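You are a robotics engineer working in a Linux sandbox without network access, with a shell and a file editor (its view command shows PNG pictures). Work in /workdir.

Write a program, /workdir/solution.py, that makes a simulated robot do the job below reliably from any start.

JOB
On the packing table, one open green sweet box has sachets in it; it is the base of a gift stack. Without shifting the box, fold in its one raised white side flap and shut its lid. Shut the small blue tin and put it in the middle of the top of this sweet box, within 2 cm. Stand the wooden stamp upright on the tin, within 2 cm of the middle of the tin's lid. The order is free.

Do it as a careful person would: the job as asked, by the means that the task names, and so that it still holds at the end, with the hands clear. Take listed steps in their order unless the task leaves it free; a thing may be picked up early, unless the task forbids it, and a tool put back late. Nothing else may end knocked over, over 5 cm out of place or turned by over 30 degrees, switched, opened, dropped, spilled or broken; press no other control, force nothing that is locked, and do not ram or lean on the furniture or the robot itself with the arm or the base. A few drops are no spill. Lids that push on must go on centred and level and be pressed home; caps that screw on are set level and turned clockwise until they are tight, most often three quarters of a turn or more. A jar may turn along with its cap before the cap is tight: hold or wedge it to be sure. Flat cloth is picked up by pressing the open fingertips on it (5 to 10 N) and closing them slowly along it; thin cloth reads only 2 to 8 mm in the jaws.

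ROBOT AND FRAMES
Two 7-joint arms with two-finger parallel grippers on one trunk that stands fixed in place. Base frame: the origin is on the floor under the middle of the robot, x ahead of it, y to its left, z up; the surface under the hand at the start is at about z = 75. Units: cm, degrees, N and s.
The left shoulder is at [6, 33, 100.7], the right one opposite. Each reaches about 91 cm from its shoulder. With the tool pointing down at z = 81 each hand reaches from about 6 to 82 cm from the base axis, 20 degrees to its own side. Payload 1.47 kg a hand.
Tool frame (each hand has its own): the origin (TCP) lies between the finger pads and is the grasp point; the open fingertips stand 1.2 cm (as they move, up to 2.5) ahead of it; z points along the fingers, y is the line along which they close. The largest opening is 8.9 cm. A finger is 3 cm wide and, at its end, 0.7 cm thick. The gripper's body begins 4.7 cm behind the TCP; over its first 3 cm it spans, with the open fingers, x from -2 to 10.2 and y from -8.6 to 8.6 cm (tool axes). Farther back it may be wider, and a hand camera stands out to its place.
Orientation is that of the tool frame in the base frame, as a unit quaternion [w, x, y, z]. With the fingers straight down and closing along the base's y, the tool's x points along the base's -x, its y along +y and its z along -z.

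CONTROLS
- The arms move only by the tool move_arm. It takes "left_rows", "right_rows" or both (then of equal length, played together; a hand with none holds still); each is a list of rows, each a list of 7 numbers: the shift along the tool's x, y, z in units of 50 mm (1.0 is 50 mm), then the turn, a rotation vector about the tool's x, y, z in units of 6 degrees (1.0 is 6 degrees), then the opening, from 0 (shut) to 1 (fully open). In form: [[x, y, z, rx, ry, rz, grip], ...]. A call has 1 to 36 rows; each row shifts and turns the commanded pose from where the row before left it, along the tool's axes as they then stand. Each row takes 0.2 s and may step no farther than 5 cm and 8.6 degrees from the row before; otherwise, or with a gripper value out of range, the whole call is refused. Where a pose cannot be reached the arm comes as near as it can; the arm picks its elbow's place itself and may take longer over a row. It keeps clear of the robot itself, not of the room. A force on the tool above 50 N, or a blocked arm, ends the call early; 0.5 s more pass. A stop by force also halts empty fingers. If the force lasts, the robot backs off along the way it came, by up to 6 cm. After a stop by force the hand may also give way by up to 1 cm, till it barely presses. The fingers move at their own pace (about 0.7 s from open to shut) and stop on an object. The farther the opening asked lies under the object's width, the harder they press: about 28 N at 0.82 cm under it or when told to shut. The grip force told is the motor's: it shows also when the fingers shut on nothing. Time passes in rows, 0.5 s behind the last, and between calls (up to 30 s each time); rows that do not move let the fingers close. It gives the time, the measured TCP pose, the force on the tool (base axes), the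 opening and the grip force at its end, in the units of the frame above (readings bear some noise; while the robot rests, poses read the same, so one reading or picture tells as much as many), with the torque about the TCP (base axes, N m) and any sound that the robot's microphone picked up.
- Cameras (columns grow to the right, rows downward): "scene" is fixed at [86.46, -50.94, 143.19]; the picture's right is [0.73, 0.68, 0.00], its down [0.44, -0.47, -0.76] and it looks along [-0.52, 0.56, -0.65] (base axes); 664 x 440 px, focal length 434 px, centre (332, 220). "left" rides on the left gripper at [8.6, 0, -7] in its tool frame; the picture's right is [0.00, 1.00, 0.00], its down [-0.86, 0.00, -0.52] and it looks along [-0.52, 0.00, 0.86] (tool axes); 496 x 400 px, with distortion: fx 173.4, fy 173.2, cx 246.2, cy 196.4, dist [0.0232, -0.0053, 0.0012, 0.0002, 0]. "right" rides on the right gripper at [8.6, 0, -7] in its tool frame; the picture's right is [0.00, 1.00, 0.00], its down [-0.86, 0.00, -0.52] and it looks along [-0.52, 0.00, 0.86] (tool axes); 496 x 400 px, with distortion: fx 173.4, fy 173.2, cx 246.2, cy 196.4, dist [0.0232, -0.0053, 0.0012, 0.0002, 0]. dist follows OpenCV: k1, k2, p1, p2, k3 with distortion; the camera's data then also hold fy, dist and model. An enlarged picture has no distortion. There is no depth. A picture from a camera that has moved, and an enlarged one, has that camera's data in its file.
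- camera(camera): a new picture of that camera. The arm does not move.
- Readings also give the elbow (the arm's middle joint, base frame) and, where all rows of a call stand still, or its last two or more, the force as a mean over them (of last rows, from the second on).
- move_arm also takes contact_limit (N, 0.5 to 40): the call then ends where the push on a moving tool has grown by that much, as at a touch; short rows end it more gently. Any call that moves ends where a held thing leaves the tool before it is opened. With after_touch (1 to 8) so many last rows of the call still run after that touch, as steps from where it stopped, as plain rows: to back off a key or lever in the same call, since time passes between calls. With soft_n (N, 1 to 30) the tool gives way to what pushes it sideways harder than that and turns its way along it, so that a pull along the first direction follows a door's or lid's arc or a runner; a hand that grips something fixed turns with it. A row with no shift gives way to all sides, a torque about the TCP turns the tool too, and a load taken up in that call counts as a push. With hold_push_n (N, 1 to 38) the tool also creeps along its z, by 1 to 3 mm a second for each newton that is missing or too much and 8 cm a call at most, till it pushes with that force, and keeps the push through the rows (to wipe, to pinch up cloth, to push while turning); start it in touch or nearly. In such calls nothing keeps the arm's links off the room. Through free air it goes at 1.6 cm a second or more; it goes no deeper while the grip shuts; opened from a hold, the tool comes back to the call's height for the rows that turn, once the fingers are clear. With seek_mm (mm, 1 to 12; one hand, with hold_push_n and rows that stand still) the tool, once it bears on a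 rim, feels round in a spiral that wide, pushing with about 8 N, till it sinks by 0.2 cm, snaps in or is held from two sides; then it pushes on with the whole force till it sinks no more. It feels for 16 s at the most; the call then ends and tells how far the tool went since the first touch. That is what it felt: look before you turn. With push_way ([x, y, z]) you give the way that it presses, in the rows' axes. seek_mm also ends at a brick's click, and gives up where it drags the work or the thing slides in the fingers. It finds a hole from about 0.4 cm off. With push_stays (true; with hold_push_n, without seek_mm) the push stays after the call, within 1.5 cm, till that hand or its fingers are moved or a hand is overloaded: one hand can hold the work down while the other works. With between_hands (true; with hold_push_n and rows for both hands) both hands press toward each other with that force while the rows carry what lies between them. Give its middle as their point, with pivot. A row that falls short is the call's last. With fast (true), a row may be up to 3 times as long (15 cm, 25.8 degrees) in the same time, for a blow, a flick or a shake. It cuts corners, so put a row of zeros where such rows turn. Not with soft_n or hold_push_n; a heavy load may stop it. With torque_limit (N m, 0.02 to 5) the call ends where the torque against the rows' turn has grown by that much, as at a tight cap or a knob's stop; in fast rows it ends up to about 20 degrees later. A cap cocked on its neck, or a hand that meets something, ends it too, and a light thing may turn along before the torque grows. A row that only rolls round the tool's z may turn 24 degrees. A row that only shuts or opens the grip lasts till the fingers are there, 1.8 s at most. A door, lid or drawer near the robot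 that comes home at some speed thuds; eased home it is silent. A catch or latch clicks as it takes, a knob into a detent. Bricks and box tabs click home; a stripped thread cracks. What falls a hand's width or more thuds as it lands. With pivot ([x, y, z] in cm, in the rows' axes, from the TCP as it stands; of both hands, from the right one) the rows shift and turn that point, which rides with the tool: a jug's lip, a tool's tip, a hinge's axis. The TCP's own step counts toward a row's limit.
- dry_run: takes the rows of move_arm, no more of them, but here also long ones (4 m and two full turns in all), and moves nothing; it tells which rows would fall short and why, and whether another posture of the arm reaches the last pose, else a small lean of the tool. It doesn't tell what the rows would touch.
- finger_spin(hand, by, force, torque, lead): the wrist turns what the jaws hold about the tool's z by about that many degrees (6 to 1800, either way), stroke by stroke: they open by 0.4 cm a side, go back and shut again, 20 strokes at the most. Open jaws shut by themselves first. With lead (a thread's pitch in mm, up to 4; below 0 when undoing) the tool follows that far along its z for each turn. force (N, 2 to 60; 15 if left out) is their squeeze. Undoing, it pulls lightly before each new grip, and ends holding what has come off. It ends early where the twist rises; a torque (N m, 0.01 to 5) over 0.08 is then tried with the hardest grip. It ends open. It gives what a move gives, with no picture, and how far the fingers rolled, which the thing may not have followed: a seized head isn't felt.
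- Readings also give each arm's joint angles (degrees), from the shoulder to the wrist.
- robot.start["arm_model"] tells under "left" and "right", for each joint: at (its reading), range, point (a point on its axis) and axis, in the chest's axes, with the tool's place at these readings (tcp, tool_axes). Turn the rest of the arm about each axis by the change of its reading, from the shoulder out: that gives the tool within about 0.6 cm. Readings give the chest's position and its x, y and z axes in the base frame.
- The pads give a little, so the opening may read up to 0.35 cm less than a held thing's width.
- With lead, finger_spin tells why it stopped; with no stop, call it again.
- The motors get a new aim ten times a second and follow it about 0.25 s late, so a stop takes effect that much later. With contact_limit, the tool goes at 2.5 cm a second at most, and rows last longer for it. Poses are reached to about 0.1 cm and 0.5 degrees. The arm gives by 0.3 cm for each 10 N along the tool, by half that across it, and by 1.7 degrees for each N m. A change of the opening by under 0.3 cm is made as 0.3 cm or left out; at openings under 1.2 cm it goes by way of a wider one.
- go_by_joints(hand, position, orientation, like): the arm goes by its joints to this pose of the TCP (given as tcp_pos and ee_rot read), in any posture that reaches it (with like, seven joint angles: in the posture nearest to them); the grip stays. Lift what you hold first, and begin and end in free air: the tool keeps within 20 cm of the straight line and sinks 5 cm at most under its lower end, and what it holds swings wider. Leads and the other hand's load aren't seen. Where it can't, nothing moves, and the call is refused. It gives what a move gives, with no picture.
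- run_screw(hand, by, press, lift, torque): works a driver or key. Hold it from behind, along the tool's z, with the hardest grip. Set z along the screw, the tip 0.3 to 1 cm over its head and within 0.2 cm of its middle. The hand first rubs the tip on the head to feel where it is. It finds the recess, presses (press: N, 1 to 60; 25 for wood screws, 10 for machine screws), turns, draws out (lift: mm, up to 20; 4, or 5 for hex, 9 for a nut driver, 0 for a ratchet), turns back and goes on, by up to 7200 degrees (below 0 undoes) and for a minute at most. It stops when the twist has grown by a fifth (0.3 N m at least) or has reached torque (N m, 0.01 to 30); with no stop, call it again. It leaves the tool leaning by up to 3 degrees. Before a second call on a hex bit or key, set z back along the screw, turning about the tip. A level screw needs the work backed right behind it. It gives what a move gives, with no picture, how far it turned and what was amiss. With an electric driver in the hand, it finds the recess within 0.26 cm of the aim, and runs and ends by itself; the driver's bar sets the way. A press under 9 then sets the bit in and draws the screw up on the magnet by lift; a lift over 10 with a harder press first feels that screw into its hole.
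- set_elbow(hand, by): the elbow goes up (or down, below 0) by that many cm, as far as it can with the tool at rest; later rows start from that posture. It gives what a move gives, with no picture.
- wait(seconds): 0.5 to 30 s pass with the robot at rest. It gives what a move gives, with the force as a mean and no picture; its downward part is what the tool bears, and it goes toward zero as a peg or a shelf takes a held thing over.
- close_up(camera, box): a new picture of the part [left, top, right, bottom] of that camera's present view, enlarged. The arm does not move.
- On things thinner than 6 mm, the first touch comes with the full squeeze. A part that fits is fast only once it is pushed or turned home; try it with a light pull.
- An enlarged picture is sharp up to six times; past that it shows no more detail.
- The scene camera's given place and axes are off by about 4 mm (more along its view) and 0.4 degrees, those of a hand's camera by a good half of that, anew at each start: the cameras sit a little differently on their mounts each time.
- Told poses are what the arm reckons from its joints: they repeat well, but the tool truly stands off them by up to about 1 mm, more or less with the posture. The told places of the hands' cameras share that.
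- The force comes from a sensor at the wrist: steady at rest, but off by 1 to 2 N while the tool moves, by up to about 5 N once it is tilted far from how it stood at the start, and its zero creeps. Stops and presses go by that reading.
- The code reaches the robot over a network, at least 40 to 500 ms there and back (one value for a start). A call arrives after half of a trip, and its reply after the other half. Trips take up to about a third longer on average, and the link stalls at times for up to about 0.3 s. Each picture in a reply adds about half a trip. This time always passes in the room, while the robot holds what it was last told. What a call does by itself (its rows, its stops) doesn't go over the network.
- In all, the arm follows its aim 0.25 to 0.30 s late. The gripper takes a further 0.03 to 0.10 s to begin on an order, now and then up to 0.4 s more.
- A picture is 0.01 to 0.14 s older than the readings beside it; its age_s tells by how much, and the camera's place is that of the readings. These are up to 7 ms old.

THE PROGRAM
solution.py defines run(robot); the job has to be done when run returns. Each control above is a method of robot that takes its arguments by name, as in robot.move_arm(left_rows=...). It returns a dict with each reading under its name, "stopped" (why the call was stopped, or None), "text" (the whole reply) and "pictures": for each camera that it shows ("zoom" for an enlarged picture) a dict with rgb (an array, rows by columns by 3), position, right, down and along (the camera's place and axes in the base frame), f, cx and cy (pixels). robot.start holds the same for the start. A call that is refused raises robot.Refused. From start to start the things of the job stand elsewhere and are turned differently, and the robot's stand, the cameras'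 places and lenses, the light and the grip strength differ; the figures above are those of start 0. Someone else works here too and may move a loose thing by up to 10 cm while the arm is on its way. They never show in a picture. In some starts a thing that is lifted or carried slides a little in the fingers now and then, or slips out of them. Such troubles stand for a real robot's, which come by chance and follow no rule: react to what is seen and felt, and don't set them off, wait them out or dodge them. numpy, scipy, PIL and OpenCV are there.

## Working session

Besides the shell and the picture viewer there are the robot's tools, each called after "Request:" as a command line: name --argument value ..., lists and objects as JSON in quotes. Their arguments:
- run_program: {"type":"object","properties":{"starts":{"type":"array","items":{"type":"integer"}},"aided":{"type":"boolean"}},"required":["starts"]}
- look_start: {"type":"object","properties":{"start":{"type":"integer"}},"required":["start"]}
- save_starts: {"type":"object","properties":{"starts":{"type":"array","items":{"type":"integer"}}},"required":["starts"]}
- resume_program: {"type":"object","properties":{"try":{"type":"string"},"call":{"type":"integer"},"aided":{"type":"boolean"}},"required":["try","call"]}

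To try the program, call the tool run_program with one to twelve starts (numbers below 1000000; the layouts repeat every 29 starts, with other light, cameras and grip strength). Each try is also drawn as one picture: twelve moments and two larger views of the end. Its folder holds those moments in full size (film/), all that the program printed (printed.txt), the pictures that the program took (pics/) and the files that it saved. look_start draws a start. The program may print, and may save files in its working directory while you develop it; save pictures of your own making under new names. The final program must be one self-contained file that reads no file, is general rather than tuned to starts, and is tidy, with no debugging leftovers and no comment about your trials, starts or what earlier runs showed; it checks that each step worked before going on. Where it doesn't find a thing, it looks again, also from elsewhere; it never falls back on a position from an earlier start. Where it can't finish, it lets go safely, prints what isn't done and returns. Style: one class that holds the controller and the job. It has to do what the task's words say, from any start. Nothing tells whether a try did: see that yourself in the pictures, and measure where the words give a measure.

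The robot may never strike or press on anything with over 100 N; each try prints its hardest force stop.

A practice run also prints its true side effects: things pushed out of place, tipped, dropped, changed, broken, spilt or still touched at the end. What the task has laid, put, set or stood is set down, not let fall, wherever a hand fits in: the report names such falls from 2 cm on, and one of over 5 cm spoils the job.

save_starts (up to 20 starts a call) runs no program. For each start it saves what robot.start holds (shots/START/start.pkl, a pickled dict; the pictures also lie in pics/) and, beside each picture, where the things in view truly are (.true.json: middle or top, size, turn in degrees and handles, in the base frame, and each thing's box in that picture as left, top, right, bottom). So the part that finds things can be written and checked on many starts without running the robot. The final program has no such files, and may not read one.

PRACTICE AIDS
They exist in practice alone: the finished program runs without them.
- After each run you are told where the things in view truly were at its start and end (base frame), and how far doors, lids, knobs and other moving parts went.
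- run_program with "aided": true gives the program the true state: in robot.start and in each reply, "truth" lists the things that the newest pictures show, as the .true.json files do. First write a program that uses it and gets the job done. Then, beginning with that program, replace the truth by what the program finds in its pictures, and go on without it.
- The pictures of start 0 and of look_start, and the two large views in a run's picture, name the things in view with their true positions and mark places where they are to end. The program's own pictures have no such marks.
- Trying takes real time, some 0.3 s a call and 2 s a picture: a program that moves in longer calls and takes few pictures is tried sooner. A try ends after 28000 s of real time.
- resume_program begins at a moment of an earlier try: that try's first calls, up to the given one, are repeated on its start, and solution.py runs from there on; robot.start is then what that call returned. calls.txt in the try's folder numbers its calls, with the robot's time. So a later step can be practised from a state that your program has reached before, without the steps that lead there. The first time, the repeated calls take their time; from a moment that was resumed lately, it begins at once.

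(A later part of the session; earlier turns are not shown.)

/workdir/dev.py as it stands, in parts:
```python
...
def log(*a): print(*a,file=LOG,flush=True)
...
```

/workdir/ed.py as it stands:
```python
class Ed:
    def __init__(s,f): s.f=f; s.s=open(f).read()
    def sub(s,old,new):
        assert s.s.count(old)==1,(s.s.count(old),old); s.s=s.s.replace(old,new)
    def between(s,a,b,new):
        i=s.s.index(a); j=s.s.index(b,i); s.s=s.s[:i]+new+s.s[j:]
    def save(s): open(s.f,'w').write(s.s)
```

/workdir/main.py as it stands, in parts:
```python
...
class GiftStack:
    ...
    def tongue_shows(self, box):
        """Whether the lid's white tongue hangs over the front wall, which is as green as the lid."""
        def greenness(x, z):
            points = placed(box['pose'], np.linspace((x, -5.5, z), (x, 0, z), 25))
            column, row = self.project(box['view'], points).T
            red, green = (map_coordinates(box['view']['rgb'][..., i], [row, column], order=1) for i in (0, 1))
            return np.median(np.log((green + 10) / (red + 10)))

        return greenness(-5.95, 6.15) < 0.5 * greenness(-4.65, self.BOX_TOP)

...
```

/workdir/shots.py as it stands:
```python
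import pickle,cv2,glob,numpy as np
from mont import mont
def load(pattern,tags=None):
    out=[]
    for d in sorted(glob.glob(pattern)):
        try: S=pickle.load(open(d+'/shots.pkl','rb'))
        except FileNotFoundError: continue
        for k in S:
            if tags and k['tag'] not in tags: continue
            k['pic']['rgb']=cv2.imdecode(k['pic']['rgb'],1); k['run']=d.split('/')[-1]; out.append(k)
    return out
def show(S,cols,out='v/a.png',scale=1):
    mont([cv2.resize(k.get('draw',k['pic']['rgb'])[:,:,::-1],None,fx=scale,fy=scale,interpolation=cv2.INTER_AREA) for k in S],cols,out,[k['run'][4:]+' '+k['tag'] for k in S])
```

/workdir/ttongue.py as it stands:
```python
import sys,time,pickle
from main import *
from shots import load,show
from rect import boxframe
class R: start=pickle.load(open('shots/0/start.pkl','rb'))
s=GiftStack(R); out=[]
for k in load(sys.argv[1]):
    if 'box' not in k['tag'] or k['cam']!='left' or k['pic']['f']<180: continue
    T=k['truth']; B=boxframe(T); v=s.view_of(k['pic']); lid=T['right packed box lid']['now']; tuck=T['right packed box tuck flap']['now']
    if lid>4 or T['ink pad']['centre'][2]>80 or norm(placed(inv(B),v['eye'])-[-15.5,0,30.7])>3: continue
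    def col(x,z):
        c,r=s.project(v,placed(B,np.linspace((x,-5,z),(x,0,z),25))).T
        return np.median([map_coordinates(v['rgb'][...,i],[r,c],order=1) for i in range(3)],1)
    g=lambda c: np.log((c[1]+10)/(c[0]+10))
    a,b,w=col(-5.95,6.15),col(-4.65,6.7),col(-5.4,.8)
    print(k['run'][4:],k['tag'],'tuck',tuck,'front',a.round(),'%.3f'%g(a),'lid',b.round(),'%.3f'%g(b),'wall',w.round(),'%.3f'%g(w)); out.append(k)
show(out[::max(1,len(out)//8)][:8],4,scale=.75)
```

Request:
run_program --starts '[3,4,12,16,22,27]' --aided true

```text
start 3: the program ran to its end; ended at 145 s after 79 calls; force stops 0; side effects: none; picture: runs/018_start3/film.png
truly, at the start (base frame, cm): right packed box right dust flap middle [58.3, 11.7, 82.2], turned to 29.9 degrees (shut 0.0, open 150.0); right packed box lid middle [59.1, 18.4, 86.5], turned to 66.0 degrees (shut 0.0, open 115.0); ink pad lid middle [51.6, -7.0, 79.3], turned to 49.9 degrees (shut 0.0, open 135.0); ink pad middle [53.0, -7.0, 75.7], turned 89.0 degrees; right packed box top top [59.1, 18.5, 86.6], turned -71.0 degrees; rubber stamp middle [77.9, -17.2, 78.9], turned -91.0 degrees; right packed box tuck flap middle [56.3, 17.5, 91.7], turned to 62.1 degrees (shut 10.0, open 80.0); right packed box left dust flap middle [54.4, 23.1, 81.5], turned to -0.0 degrees (shut 0.0, open 150.0); sweet sachet middle [56.3, 17.6, 77.8], turned 19.0 degrees; packed sweet box middle [56.1, 17.4, 78.3], turned -71.0 degrees; sweet sachet middle [56.3, 17.6, 77.2], turned 19.0 degrees
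truly, at the end (base frame, cm): right packed box right dust flap middle [58.3, 11.9, 81.5], turned to -0.0 degrees (shut 0.0, open 150.0); right packed box lid middle [56.2, 17.4, 81.7], turned to 0.6 degrees (shut 0.0, open 115.0); ink pad lid middle [56.1, 17.5, 83.3], turned to -0.0 degrees (shut 0.0, open 135.0); ink pad middle [55.9, 17.5, 82.4], turned 109.0 degrees; right packed box top top [56.1, 17.4, 81.8], turned -71.0 degrees; rubber stamp middle [55.9, 17.5, 87.4], turned -85.0 degrees; right packed box left dust flap middle [54.4, 23.1, 81.5], turned to -0.0 degrees (shut 0.0, open 150.0)
truly, parts that move: right packed box right dust flap turns from 0 (shut) to 150 (open) degrees: 29.9 at the start, -0 to 29.9 on the way, -0 at the end; right packed box lid turns from 0 (shut) to 115 (open) degrees: 66 at the start, 0.5 to 66 on the way, 0.6 at the end; ink pad lid turns from 0 (shut) to 135 (open) degrees: 49.9 at the start, -0 to 49.9 on the way, -0 at the end; right packed box tuck flap turns from 10 (shut) to 80 (open) degrees: 62.1 at the start, 60.8 to 74.3 on the way, 71.4 at the end; right packed box left dust flap turns from 0 (shut) to 150 (open) degrees: -0 at the start, -0 to -0 on the way, -0 at the end; check scale tare button slides from 0 (shut) to 2 (open) mm: -0 at the start, -0 to -0 on the way, -0 at the end
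The gift stack is built.

start 4: the program ran to its end; ended at 140 s after 80 calls; force stops 0; side effects: none; picture: runs/018_start4/film.png
truly, at the start (base frame, cm): right packed box right dust flap middle [57.1, 8.0, 82.2], turned to 29.9 degrees (shut 0.0, open 150.0); right packed box lid middle [58.4, 14.7, 86.5], turned to 66.0 degrees (shut 0.0, open 115.0); ink pad lid middle [50.0, -10.9, 79.3], turned to 49.9 degrees (shut 0.0, open 135.0); ink pad middle [51.3, -11.0, 75.7], turned 85.0 degrees; right packed box top top [58.4, 14.7, 86.6], turned -75.0 degrees; rubber stamp middle [79.8, -25.0, 78.9], turned -95.0 degrees; right packed box tuck flap middle [55.5, 13.9, 91.7], turned to 62.1 degrees (shut 10.0, open 80.0); right packed box left dust flap middle [54.0, 19.7, 81.5], turned to -0.0 degrees (shut 0.0, open 150.0); sweet sachet middle [55.5, 14.1, 77.8], turned 15.0 degrees; packed sweet box middle [55.3, 13.9, 78.3], turned -75.0 degrees; sweet sachet middle [55.5, 14.1, 77.2], turned 15.0 degrees; sweet sachet middle [55.5, 14.1, 76.6], turned 15.0 degrees; sweet sachet middle [55.5, 14.1, 76.1], turned 15.0 degrees; sweet sachet middle [66.3, 7.3, 75.3], turned 143.0 degrees; sweet sachet middle [72.5, 18.2, 75.8], turned -56.0 degrees; sweet sachet middle [74.0, 13.8, 76.1], turned -46.0 degrees
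truly, at the end (base frame, cm): right packed box right dust flap middle [57.1, 8.2, 81.5], turned to -0.0 degrees (shut 0.0, open 150.0); right packed box lid middle [55.4, 13.9, 81.7], turned to 0.6 degrees (shut 0.0, open 115.0); ink pad lid middle [55.1, 14.3, 83.3], turned to -0.0 degrees (shut 0.0, open 135.0); ink pad middle [55.0, 14.2, 82.4], turned 105.0 degrees; right packed box top top [55.3, 13.8, 81.8], turned -75.0 degrees; rubber stamp middle [54.6, 14.5, 87.4], turned -90.0 degrees; right packed box tuck flap middle [49.5, 12.3, 81.3], turned to 71.5 degrees (shut 10.0, open 80.0); right packed box left dust flap middle [54.1, 19.7, 81.5], turned to -0.0 degrees (shut 0.0, open 150.0)
truly, parts that move: right packed box right dust flap turns from 0 (shut) to 150 (open) degrees: 29.9 at the start, -0 to 29.9 on the way, -0 at the end; right packed box lid turns from 0 (shut) to 115 (open) degrees: 66 at the start, 0.5 to 66 on the way, 0.6 at the end; ink pad lid turns from 0 (shut) to 135 (open) degrees: 49.9 at the start, -0 to 49.9 on the way, -0 at the end; right packed box tuck flap turns from 10 (shut) to 80 (open) degrees: 62.1 at the start, 61.5 to 74 on the way, 71.5 at the end; right packed box left dust flap turns from 0 (shut) to 150 (open) degrees: -0 at the start, -0 to -0 on the way, -0 at the end; check scale tare button slides from 0 (shut) to 2 (open) mm: -0 at the start, -0 to -0 on the way, -0 at the end
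The gift stack is built.

start 12: the program ran to its end; ended at 152 s after 78 calls; force stops 0; side effects: none; picture: runs/018_start12/film.png
truly, at the start (base frame, cm): right packed box right dust flap middle [53.1, 7.3, 82.2], turned to 29.9 degrees (shut 0.0, open 150.0); right packed box lid middle [54.1, 14.0, 86.5], turned to 66.0 degrees (shut 0.0, open 115.0); ink pad lid middle [45.9, -11.5, 79.3], turned to 49.9 degrees (shut 0.0, open 135.0); ink pad middle [47.3, -11.6, 75.7], turned 88.0 degrees; right packed box top top [54.1, 14.0, 86.6], turned -73.0 degrees; rubber stamp middle [59.9, -2.3, 78.9], turned -92.0 degrees; right packed box tuck flap middle [51.2, 13.1, 91.7], turned to 62.1 degrees (shut 10.0, open 80.0); right packed box left dust flap middle [49.5, 18.8, 81.5], turned to -0.0 degrees (shut 0.0, open 150.0); sweet sachet middle [51.3, 13.2, 77.8], turned 18.0 degrees; packed sweet box middle [51.0, 13.0, 78.3], turned -73.0 degrees; sweet sachet middle [51.3, 13.2, 77.2], turned 18.0 degrees; sweet sachet middle [51.3, 13.2, 76.6], turned 18.0 degrees; sweet sachet middle [51.3, 13.2, 76.1], turned 18.0 degrees; sweet sachet middle [62.4, 7.0, 75.3], turned 146.0 degrees; sweet sachet middle [68.0, 18.1, 75.8], turned -53.0 degrees; sweet sachet middle [69.8, 27.0, 77.1], turned -69.0 degrees
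truly, at the end (base frame, cm): right packed box right dust flap middle [53.1, 7.4, 81.5], turned to -0.0 degrees (shut 0.0, open 150.0); right packed box lid middle [51.1, 13.0, 81.7], turned to 0.7 degrees (shut 0.0, open 115.0); ink pad lid middle [51.1, 13.0, 83.3], turned to -0.0 degrees (shut 0.0, open 135.0); ink pad middle [51.0, 13.0, 82.4], turned 108.0 degrees; right packed box top top [51.0, 13.0, 81.8], turned -73.0 degrees; rubber stamp middle [51.2, 13.0, 87.4], turned -87.0 degrees; right packed box left dust flap middle [49.5, 18.7, 81.5], turned to -0.0 degrees (shut 0.0, open 150.0); right packed box tuck flap middle [45.3, 11.2, 81.3], turned to 69.9 degrees (shut 10.0, open 80.0); sweet sachet middle [51.3, 13.2, 77.8], turned 18.0 degrees; packed sweet box middle [51.0, 13.0, 78.3], turned -73.0 degrees; sweet sachet middle [51.3, 13.2, 77.2], turned 18.0 degrees; sweet sachet middle [51.3, 13.2, 76.6], turned 18.0 degrees; sweet sachet middle [51.3, 13.2, 76.1], turned 18.0 degrees; sweet sachet middle [51.3, 14.2, 75.5], turned 18.0 degrees; check scale tare button middle [48.3, -60.5, 76.9], slid to -0.0 (shut 0.0, open 0.2); check scale middle [56.7, -54.8, 75.9], turned -88.0 degrees
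truly, parts that move: right packed box right dust flap turns from 0 (shut) to 150 (open) degrees: 29.9 at the start, -0 to 29.9 on the way, -0 at the end; right packed box lid turns from 0 (shut) to 115 (open) degrees: 66 at the start, 0.5 to 66 on the way, 0.7 at the end; ink pad lid turns from 0 (shut) to 135 (open) degrees: 49.9 at the start, -0 to 49.9 on the way, -0 at the end; right packed box tuck flap turns from 10 (shut) to 80 (open) degrees: 62.1 at the start, 61.3 to 73.7 on the way, 69.9 at the end; right packed box left dust flap turns from 0 (shut) to 150 (open) degrees: -0 at the start, -0 to -0 on the way, -0 at the end; tuck flap turns from 0 (shut) to 90 (open) degrees: -0 at the start, -0 to -0 on the way, -0 at the end; tuck flap turns from 0 (shut) to 90 (open) degrees: -0.3 at the start, -0.3 to -0.3 on the way, -0.3 at the end; tuck flap turns from 0 (shut) to 90 (open) degrees: -0.3 at the start, -0.3 to -0.3 on the way, -0.3 at the end
The gift stack is built.

start 16: the program ran to its end; ended at 145 s after 80 calls; force stops 0; side effects: none; picture: runs/018_start16/film.png
truly, at the start (base frame, cm): right packed box right dust flap middle [45.1, 8.8, 82.2], turned to 29.9 degrees (shut 0.0, open 150.0); right packed box lid middle [46.0, 15.5, 86.5], turned to 66.0 degrees (shut 0.0, open 115.0); ink pad lid middle [38.1, -14.3, 79.3], turned to 49.9 degrees (shut 0.0, open 135.0); ink pad middle [39.5, -14.3, 75.7], turned 89.0 degrees; right packed box top top [46.0, 15.6, 86.6], turned -72.0 degrees; rubber stamp middle [72.7, -7.0, 78.9], turned -91.0 degrees; right packed box tuck flap middle [43.2, 14.6, 91.7], turned to 62.1 degrees (shut 10.0, open 80.0); right packed box left dust flap middle [41.4,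 20.3, 81.5], turned to -0.0 degrees (shut 0.0, open 150.0); sweet sachet middle [43.2, 14.8, 77.8], turned 19.0 degrees; packed sweet box middle [43.0, 14.5, 78.3], turned -72.0 degrees; sweet sachet middle [43.2, 14.8, 77.2], turned 19.0 degrees; sweet sachet middle [43.2, 14.8, 76.6], turned 19.0 degrees; sweet sachet middle [43.2, 14.8, 76.1], turned 19.0 degrees; sweet sachet middle [54.4, 8.7, 75.3], turned 146.0 degrees; sweet sachet middle [59.9, 19.9, 75.8], turned -52.0 degrees; sweet sachet middle [61.6, 15.6, 76.1], turned -42.0 degrees
truly, at the end (base frame, cm): right packed box right dust flap middle [45.1, 9.0, 81.5], turned to -0.0 degrees (shut 0.0, open 150.0); right packed box lid middle [43.0, 14.5, 81.7], turned to 0.6 degrees (shut 0.0, open 115.0); ink pad lid middle [43.4, 14.3, 83.3], turned to -0.0 degrees (shut 0.0, open 135.0); ink pad middle [43.2, 14.3, 82.4], turned 109.0 degrees; right packed box top top [43.0, 14.5, 81.8], turned -72.0 degrees; rubber stamp middle [43.5, 14.3, 87.4], turned -87.0 degrees; right packed box left dust flap middle [41.4, 20.3, 81.5], turned to -0.0 degrees (shut 0.0, open 150.0); tuck flap middle [46.0, 66.9, 75.0], turned to -0.3 degrees (shut 0.0, open 90.0); tuck flap middle [46.1, 67.3, 75.1], turned to -0.3 degrees (shut 0.0, open 90.0); tuck flap middle [41.2, 72.2, 75.7], turned to -0.0 degrees (shut 0.0, open 90.0); tuck flap middle [42.7, 72.0, 75.3], turned to 0.0 degrees (shut 0.0, open 90.0); tuck flap middle [43.2, 72.7, 75.5], turned to 0.0 degrees (shut 0.0, open 90.0); right packed box tuck flap middle [37.3, 12.7, 81.3], turned to 70.9 degrees (shut 10.0, open 80.0); lid panel middle [46.5, 72.4, 75.2], turned to 0.8 degrees (shut 0.0, open 90.0); upper dust flap middle [35.6, 75.9,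 75.3], turned to 0.3 degrees (shut 0.0, open 90.0); lid panel middle [44.1, 76.4, 75.8], turned to 0.4 degrees (shut 0.0, open 90.0)
truly, parts that move: right packed box right dust flap turns from 0 (shut) to 150 (open) degrees: 29.9 at the start, -0 to 29.9 on the way, -0 at the end; right packed box lid turns from 0 (shut) to 115 (open) degrees: 66 at the start, 0.6 to 66 on the way, 0.6 at the end; ink pad lid turns from 0 (shut) to 135 (open) degrees: 49.9 at the start, -0 to 49.9 on the way, -0 at the end; right packed box tuck flap turns from 10 (shut) to 80 (open) degrees: 62.1 at the start, 62.1 to 71.5 on the way, 70.9 at the end; right packed box left dust flap turns from 0 (shut) to 150 (open) degrees: -0 at the start, -0 to -0 on the way, -0 at the end; tuck flap turns from 0 (shut) to 90 (open) degrees: -0.3 at the start, -0.3 to -0.3 on the way, -0.3 at the end; tuck flap turns from 0 (shut) to 90 (open) degrees: -0.3 at the start, -0.3 to -0.3 on the way, -0.3 at the end; tuck flap turns from 0 (shut) to 90 (open) degrees: -0 at the start, -0 to -0 on the way, -0 at the end
The gift stack is built.

start 22: the program ran to its end; ended at 138 s after 80 calls; force stops 0; side effects: none; picture: runs/018_start22/film.png
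truly, at the start (base frame, cm): right packed box right dust flap middle [59.3, 7.4, 82.2], turned to 29.9 degrees (shut 0.0, open 150.0); right packed box lid middle [59.9, 14.1, 86.5], turned to 66.0 degrees (shut 0.0, open 115.0); ink pad lid middle [53.6, -15.2, 79.3], turned to 49.9 degrees (shut 0.0, open 135.0); ink pad middle [55.0, -15.2, 75.7], turned 91.0 degrees; right packed box top top [59.9, 14.1, 86.6], turned -70.0 degrees; rubber stamp middle [81.9, -29.5, 78.9], turned -89.0 degrees; right packed box tuck flap middle [57.1, 13.1, 91.7], turned to 62.1 degrees (shut 10.0, open 80.0); right packed box left dust flap middle [55.1, 18.7, 81.5], turned to -0.0 degrees (shut 0.0, open 150.0); sweet sachet middle [57.1, 13.2, 77.8], turned 21.0 degrees; packed sweet box middle [56.9, 13.0, 78.3], turned -70.0 degrees; sweet sachet middle [57.1, 13.2, 77.2], turned 21.0 degrees; sweet sachet middle [57.1, 13.2, 76.6], turned 21.0 degrees; sweet sachet middle [57.1, 13.2, 76.1], turned 21.0 degrees; sweet sachet middle [68.5, 7.5, 75.3], turned 149.0 degrees; sweet sachet middle [73.6, 19.0, 75.8], turned -50.0 degrees
truly, at the end (base frame, cm): right packed box right dust flap middle [59.2, 7.5, 81.5], turned to -0.0 degrees (shut 0.0, open 150.0); right packed box lid middle [57.0, 13.0, 81.7], turned to 0.6 degrees (shut 0.0, open 115.0); ink pad lid middle [57.4, 12.7, 83.3], turned to -0.0 degrees (shut 0.0, open 135.0); ink pad middle [57.3, 12.6, 82.4], turned 110.0 degrees; right packed box top top [56.9, 13.0, 81.8], turned -70.0 degrees; rubber stamp middle [56.8, 12.9, 87.4], turned -85.0 degrees; right packed box tuck flap middle [51.3, 10.9, 81.3], turned to 71.2 degrees (shut 10.0, open 80.0); upper dust flap middle [47.1, 73.5, 75.1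], turned to 0.0 degrees (shut 0.0, open 90.0); tuck flap middle [53.0, 70.6, 75.7], turned to -0.0 degrees (shut 0.0, open 90.0); upper dust flap middle [47.3, 74.1, 75.3], turned to 0.3 degrees (shut 0.0, open 90.0); tuck flap middle [58.0, 65.4, 75.0], turned to -0.3 degrees (shut 0.0, open 90.0); tuck flap middle [58.1, 65.8, 75.1], turned to -0.3 degrees (shut 0.0, open 90.0); tuck flap middle [54.5, 70.4, 75.3], turned to 0.0 degrees (shut 0.0, open 90.0); right packed box left dust flap middle [55.1, 18.7, 81.5], turned to -0.0 degrees (shut 0.0, open 150.0)
truly, parts that move: right packed box right dust flap turns from 0 (shut) to 150 (open) degrees: 29.9 at the start, -0 to 29.9 on the way, -0 at the end; right packed box lid turns from 0 (shut) to 115 (open) degrees: 66 at the start, 0.5 to 66 on the way, 0.6 at the end; ink pad lid turns from 0 (shut) to 135 (open) degrees: 49.9 at the start, -0 to 49.9 on the way, -0 at the end; right packed box tuck flap turns from 10 (shut) to 80 (open) degrees: 62.1 at the start, 62.1 to 72.6 on the way, 71.2 at the end; right packed box left dust flap turns from 0 (shut) to 150 (open) degrees: -0 at the start, -0 to -0 on the way, -0 at the end; upper dust flap turns from 0 (shut) to 90 (open) degrees: 0 at the start, 0 to 0 on the way, 0 at the end; tuck flap turns from 0 (shut) to 90 (open) degrees: -0 at the start, -0 to -0 on the way, -0 at the end; upper dust flap turns from 0 (shut) to 90 (open) degrees: 0.3 at the start, 0.3 to 0.3 on the way, 0.3 at the end
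The gift stack is built.

start 27: the program ran to its end; ended at 140 s after 78 calls; force stops 0; side effects: none; picture: runs/018_start27/film.png
truly, at the start (base frame, cm): right packed box right dust flap middle [50.6, 20.7, 82.2], turned to 29.9 degrees (shut 0.0, open 150.0); right packed box lid middle [50.7, 27.5, 86.5], turned to 66.0 degrees (shut 0.0, open 115.0); ink pad lid middle [45.5, 0.7, 79.3], turned to 49.9 degrees (shut 0.0, open 135.0); ink pad middle [46.9, 0.9, 75.7], turned 96.0 degrees; right packed box top top [50.7, 27.5, 86.6], turned -65.0 degrees; rubber stamp middle [83.3, 8.7, 78.9], turned -84.0 degrees; right packed box tuck flap middle [48.0, 26.2, 91.7], turned to 62.1 degrees (shut 10.0, open 80.0); right packed box left dust flap middle [45.5, 31.6, 81.5], turned to -0.0 degrees (shut 0.0, open 150.0); sweet sachet middle [48.0, 26.4, 77.8], turned 26.0 degrees; packed sweet box middle [47.8, 26.1, 78.3], turned -65.0 degrees; sweet sachet middle [48.0, 26.4, 77.2], turned 26.0 degrees; sweet sachet middle [48.0, 26.4, 76.6], turned 26.0 degrees; sweet sachet middle [48.0, 26.4, 76.1], turned 26.0 degrees; sweet sachet middle [59.9, 21.6, 75.3], turned 153.0 degrees; sweet sachet middle [63.9, 33.5, 75.8], turned -45.0 degrees; sweet sachet middle [66.2, 29.4, 76.1], turned -36.0 degrees
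truly, at the end (base frame, cm): right packed box right dust flap middle [50.6, 20.8, 81.5], turned to -0.0 degrees (shut 0.0, open 150.0); right packed box lid middle [47.9, 26.1, 81.7], turned to 0.6 degrees (shut 0.0, open 115.0); ink pad lid middle [48.0, 26.2, 83.3], turned to -0.0 degrees (shut 0.0, open 135.0); ink pad middle [47.9, 26.1, 82.4], turned 116.0 degrees; right packed box top top [47.8, 26.1, 81.8], turned -65.0 degrees; rubber stamp middle [48.2, 26.3, 87.3], turned -34.0 degrees; right packed box tuck flap middle [42.4, 23.6, 81.3], turned to 71.1 degrees (shut 10.0, open 80.0); right packed box left dust flap middle [45.5, 31.6, 81.5], turned to -0.0 degrees (shut 0.0, open 150.0); sweet sachet middle [48.0, 26.3, 77.8], turned 26.0 degrees; packed sweet box middle [47.8, 26.1, 78.3], turned -65.0 degrees; sweet sachet middle [48.0, 26.3, 77.2], turned 26.0 degrees; sweet sachet middle [48.0, 26.3, 76.6], turned 26.0 degrees; sweet sachet middle [48.0, 26.3, 76.1], turned 26.0 degrees; sweet sachet middle [47.9, 27.3, 75.5], turned 26.0 degrees; check scale tare button middle [54.9, -47.2, 76.9], slid to -0.0 (shut 0.0, open 0.2); sweet sachet middle [59.9, 21.6, 75.3], turned 153.0 degrees
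truly, parts that move: right packed box right dust flap turns from 0 (shut) to 150 (open) degrees: 29.9 at the start, -0 to 29.9 on the way, -0 at the end; right packed box lid turns from 0 (shut) to 115 (open) degrees: 66 at the start, 0.5 to 66 on the way, 0.6 at the end; ink pad lid turns from 0 (shut) to 135 (open) degrees: 49.9 at the start, -0 to 49.9 on the way, -0 at the end; right packed box tuck flap turns from 10 (shut) to 80 (open) degrees: 62.1 at the start, 62.1 to 73.2 on the way, 71.1 at the end; right packed box left dust flap turns from 0 (shut) to 150 (open) degrees: -0 at the start, -0 to -0 on the way, -0 at the end; check scale tare button slides from 0 (shut) to 2 (open) mm: -0 at the start, -0 to -0 on the way, -0 at the end
The gift stack is built.
```

```bash
cd /workdir && sed -i 's/np.linspace((x, -5.5, z), (x, 0, z), 25)/np.linspace((x, 0, z), (x, 5.5, z), 25)/' main.py && sed -i 's/np.linspace((x,-5,z),(x,0,z),25)/np.linspace((x,0,z),(x,5.5,z),25)/' ttongue.py; python3 ttongue.py 'runs/01[2348]*' | awk '{print}' | sed 's/\[[^]]*\]//g' | awk '{printf "%s %s %s %s | ", $1,$(NF-6),$(NF-4),$(NF-2)}'; echo; grep -h "set_elbow" runs/018_start3/log.txt | cut -c1-260; for d in runs/018*; do echo $d $(grep -c '!!' $d/log.txt) $(grep -o ' r [0-9.]* .* q [-0-9]*' $d/log.txt | awk '{print $NF}' | sort -n | tail -1) $(grep plan $d/log.txt | cut -c9-70); done
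```

```text
start1 63.2 -0.025 0.064 | start12 63.5 -0.024 0.059 | start13 63.3 -0.032 0.064 | start2 9.9 0.084 0.067 | start20 9.9 0.097 0.074 | start23 63.2 -0.025 0.066 | start27 63.3 -0.018 0.075 | start8 9.9 0.127 0.074 | start1 58.0 -0.019 0.071 | start1 58.0 -0.013 0.077 | start1 58.0 -0.015 0.076 | start12 59.4 -0.017 0.071 | start12 59.4 -0.011 0.080 | start2 59.1 -0.016 0.075 | start2 59.1 -0.016 0.076 | start27 9.9 0.099 0.080 | start27 9.9 0.097 0.077 | start1 62.1 -0.019 0.074 | start1 64.6 -0.026 0.066 | start1 65.0 -0.022 0.069 | start1 64.8 -0.023 0.069 | start12 64.1 -0.016 0.070 | start12 64.8 -0.016 0.077 | start12 64.5 -0.015 0.078 | start27 66.5 -0.014 0.079 | start8 63.5 -0.007 0.084 | start8 65.4 -0.009 0.083 | start8 64.7 -0.007 0.086 | start8 64.1 -0.006 0.083 | start12 61.3 -0.013 0.078 | start12 61.3 -0.011 0.079 | start16 63.2 -0.015 0.080 | start16 63.2 -0.013 0.079 | start22 62.9 -0.010 0.081 | start22 62.9 -0.009 0.076 | start27 62.4 -0.008 0.081 | start27 62.4 -0.012 0.078 | start3 60.8 -0.013 0.078 | start3 60.8 -0.012 0.077 | start4 61.5 -0.014 0.081 | start4 61.5 -0.016 0.082 | 
2 set_elbow [47.1, -39.1, -15.6, 136.5, -22.4, 65.8, -140.1] [63.1, -27.3, -23.8, 115.2, -10.7, 90.0, -138.3] left hand out of reach, approached as far as the arm can: row 1 
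4 set_elbow [47.1, -39.1, -15.6, 136.5, -22.5, 65.8, -140.1] [47.1, -39.1, -15.5, 136.5, -22.6, 65.9, -140.1] right hand out of reach, approached as far as the arm can: row 1 
runs/018_start12 0 54 left grasp yaw 88 tilt 0 release yaw -252 tilt 0 cpu 0.2 left grasp yaw 0 tilt 30 release yaw 4 tilt 30 cpu 0.5
runs/018_start16 0 63 right grasp yaw -91 tilt 0 release yaw -71 tilt 0 cpu 0.2 right grasp yaw 0 tilt 30 release yaw 5 tilt 30 cpu 0.3
runs/018_start22 0 80 left grasp yaw -269 tilt 15 release yaw -249 tilt 15 cpu 0.2 right grasp yaw -15 tilt 30 release yaw -13 tilt 30 cpu 0.2
runs/018_start27 0 31 left grasp yaw -264 tilt 0 release yaw -245 tilt 0 cpu 0.2 left grasp yaw 0 tilt 45 release yaw 50 tilt 45 cpu 0.2
runs/018_start3 0 71 left grasp yaw 89 tilt 0 release yaw -251 tilt 0 cpu 0.2 right grasp yaw 0 tilt 30 release yaw 4 tilt 30 cpu 0.3
runs/018_start4 0 94 left grasp yaw 85 tilt 0 release yaw -255 tilt 0 cpu 0.2 right grasp yaw -15 tilt 30 release yaw -11 tilt 30 cpu 0.2
```

```bash
cd /workdir && python3 - <<'E'
from ed import Ed
e=Ed('main.py')
e.sub("< 0.5 * greenness(-4.65, self.BOX_TOP)","< greenness(-4.65, self.BOX_TOP) - 0.04")
e.save()
E
cat main.py dev.py > solution.py
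cat > sm.py <<'E'
"""one-line summaries of aided runs from log.txt"""
import sys,re,glob,numpy as np
for d in sorted(glob.glob(sys.argv[1])):
    L=open(d+'/log.txt').read()
    def seq(k): return [eval(x) for x in re.findall(r'\b'+k+r'=(\([^)]*\)|[-0-9.]+)',L)]
    b,t,s=seq('box'),seq('tin'),seq('stamp')
    steps=' '.join(x[:2]+''.join(w[0] for w in x.split('_')[1:]) if not x.startswith('transfer') else x.split()[1].upper() for x in re.findall(r'== (\w+(?: tin| stamp)?)',L) if not x.startswith(('take_stock','carry')))
    print(d[5:],'|',steps,'| tuck',seq('tuck')[-1:], 'min',min(seq('tuck'),default=0),'| box',b[-1][:2] if b else '', 'tin',t[-1][:3] if t else '','stamp',s[-1] if s else '')
    for l in dict.fromkeys(re.findall(r'(?:!!|SLID|Error).*',L)): print('     ',l[:150])
E
```

```text
(no output)
```

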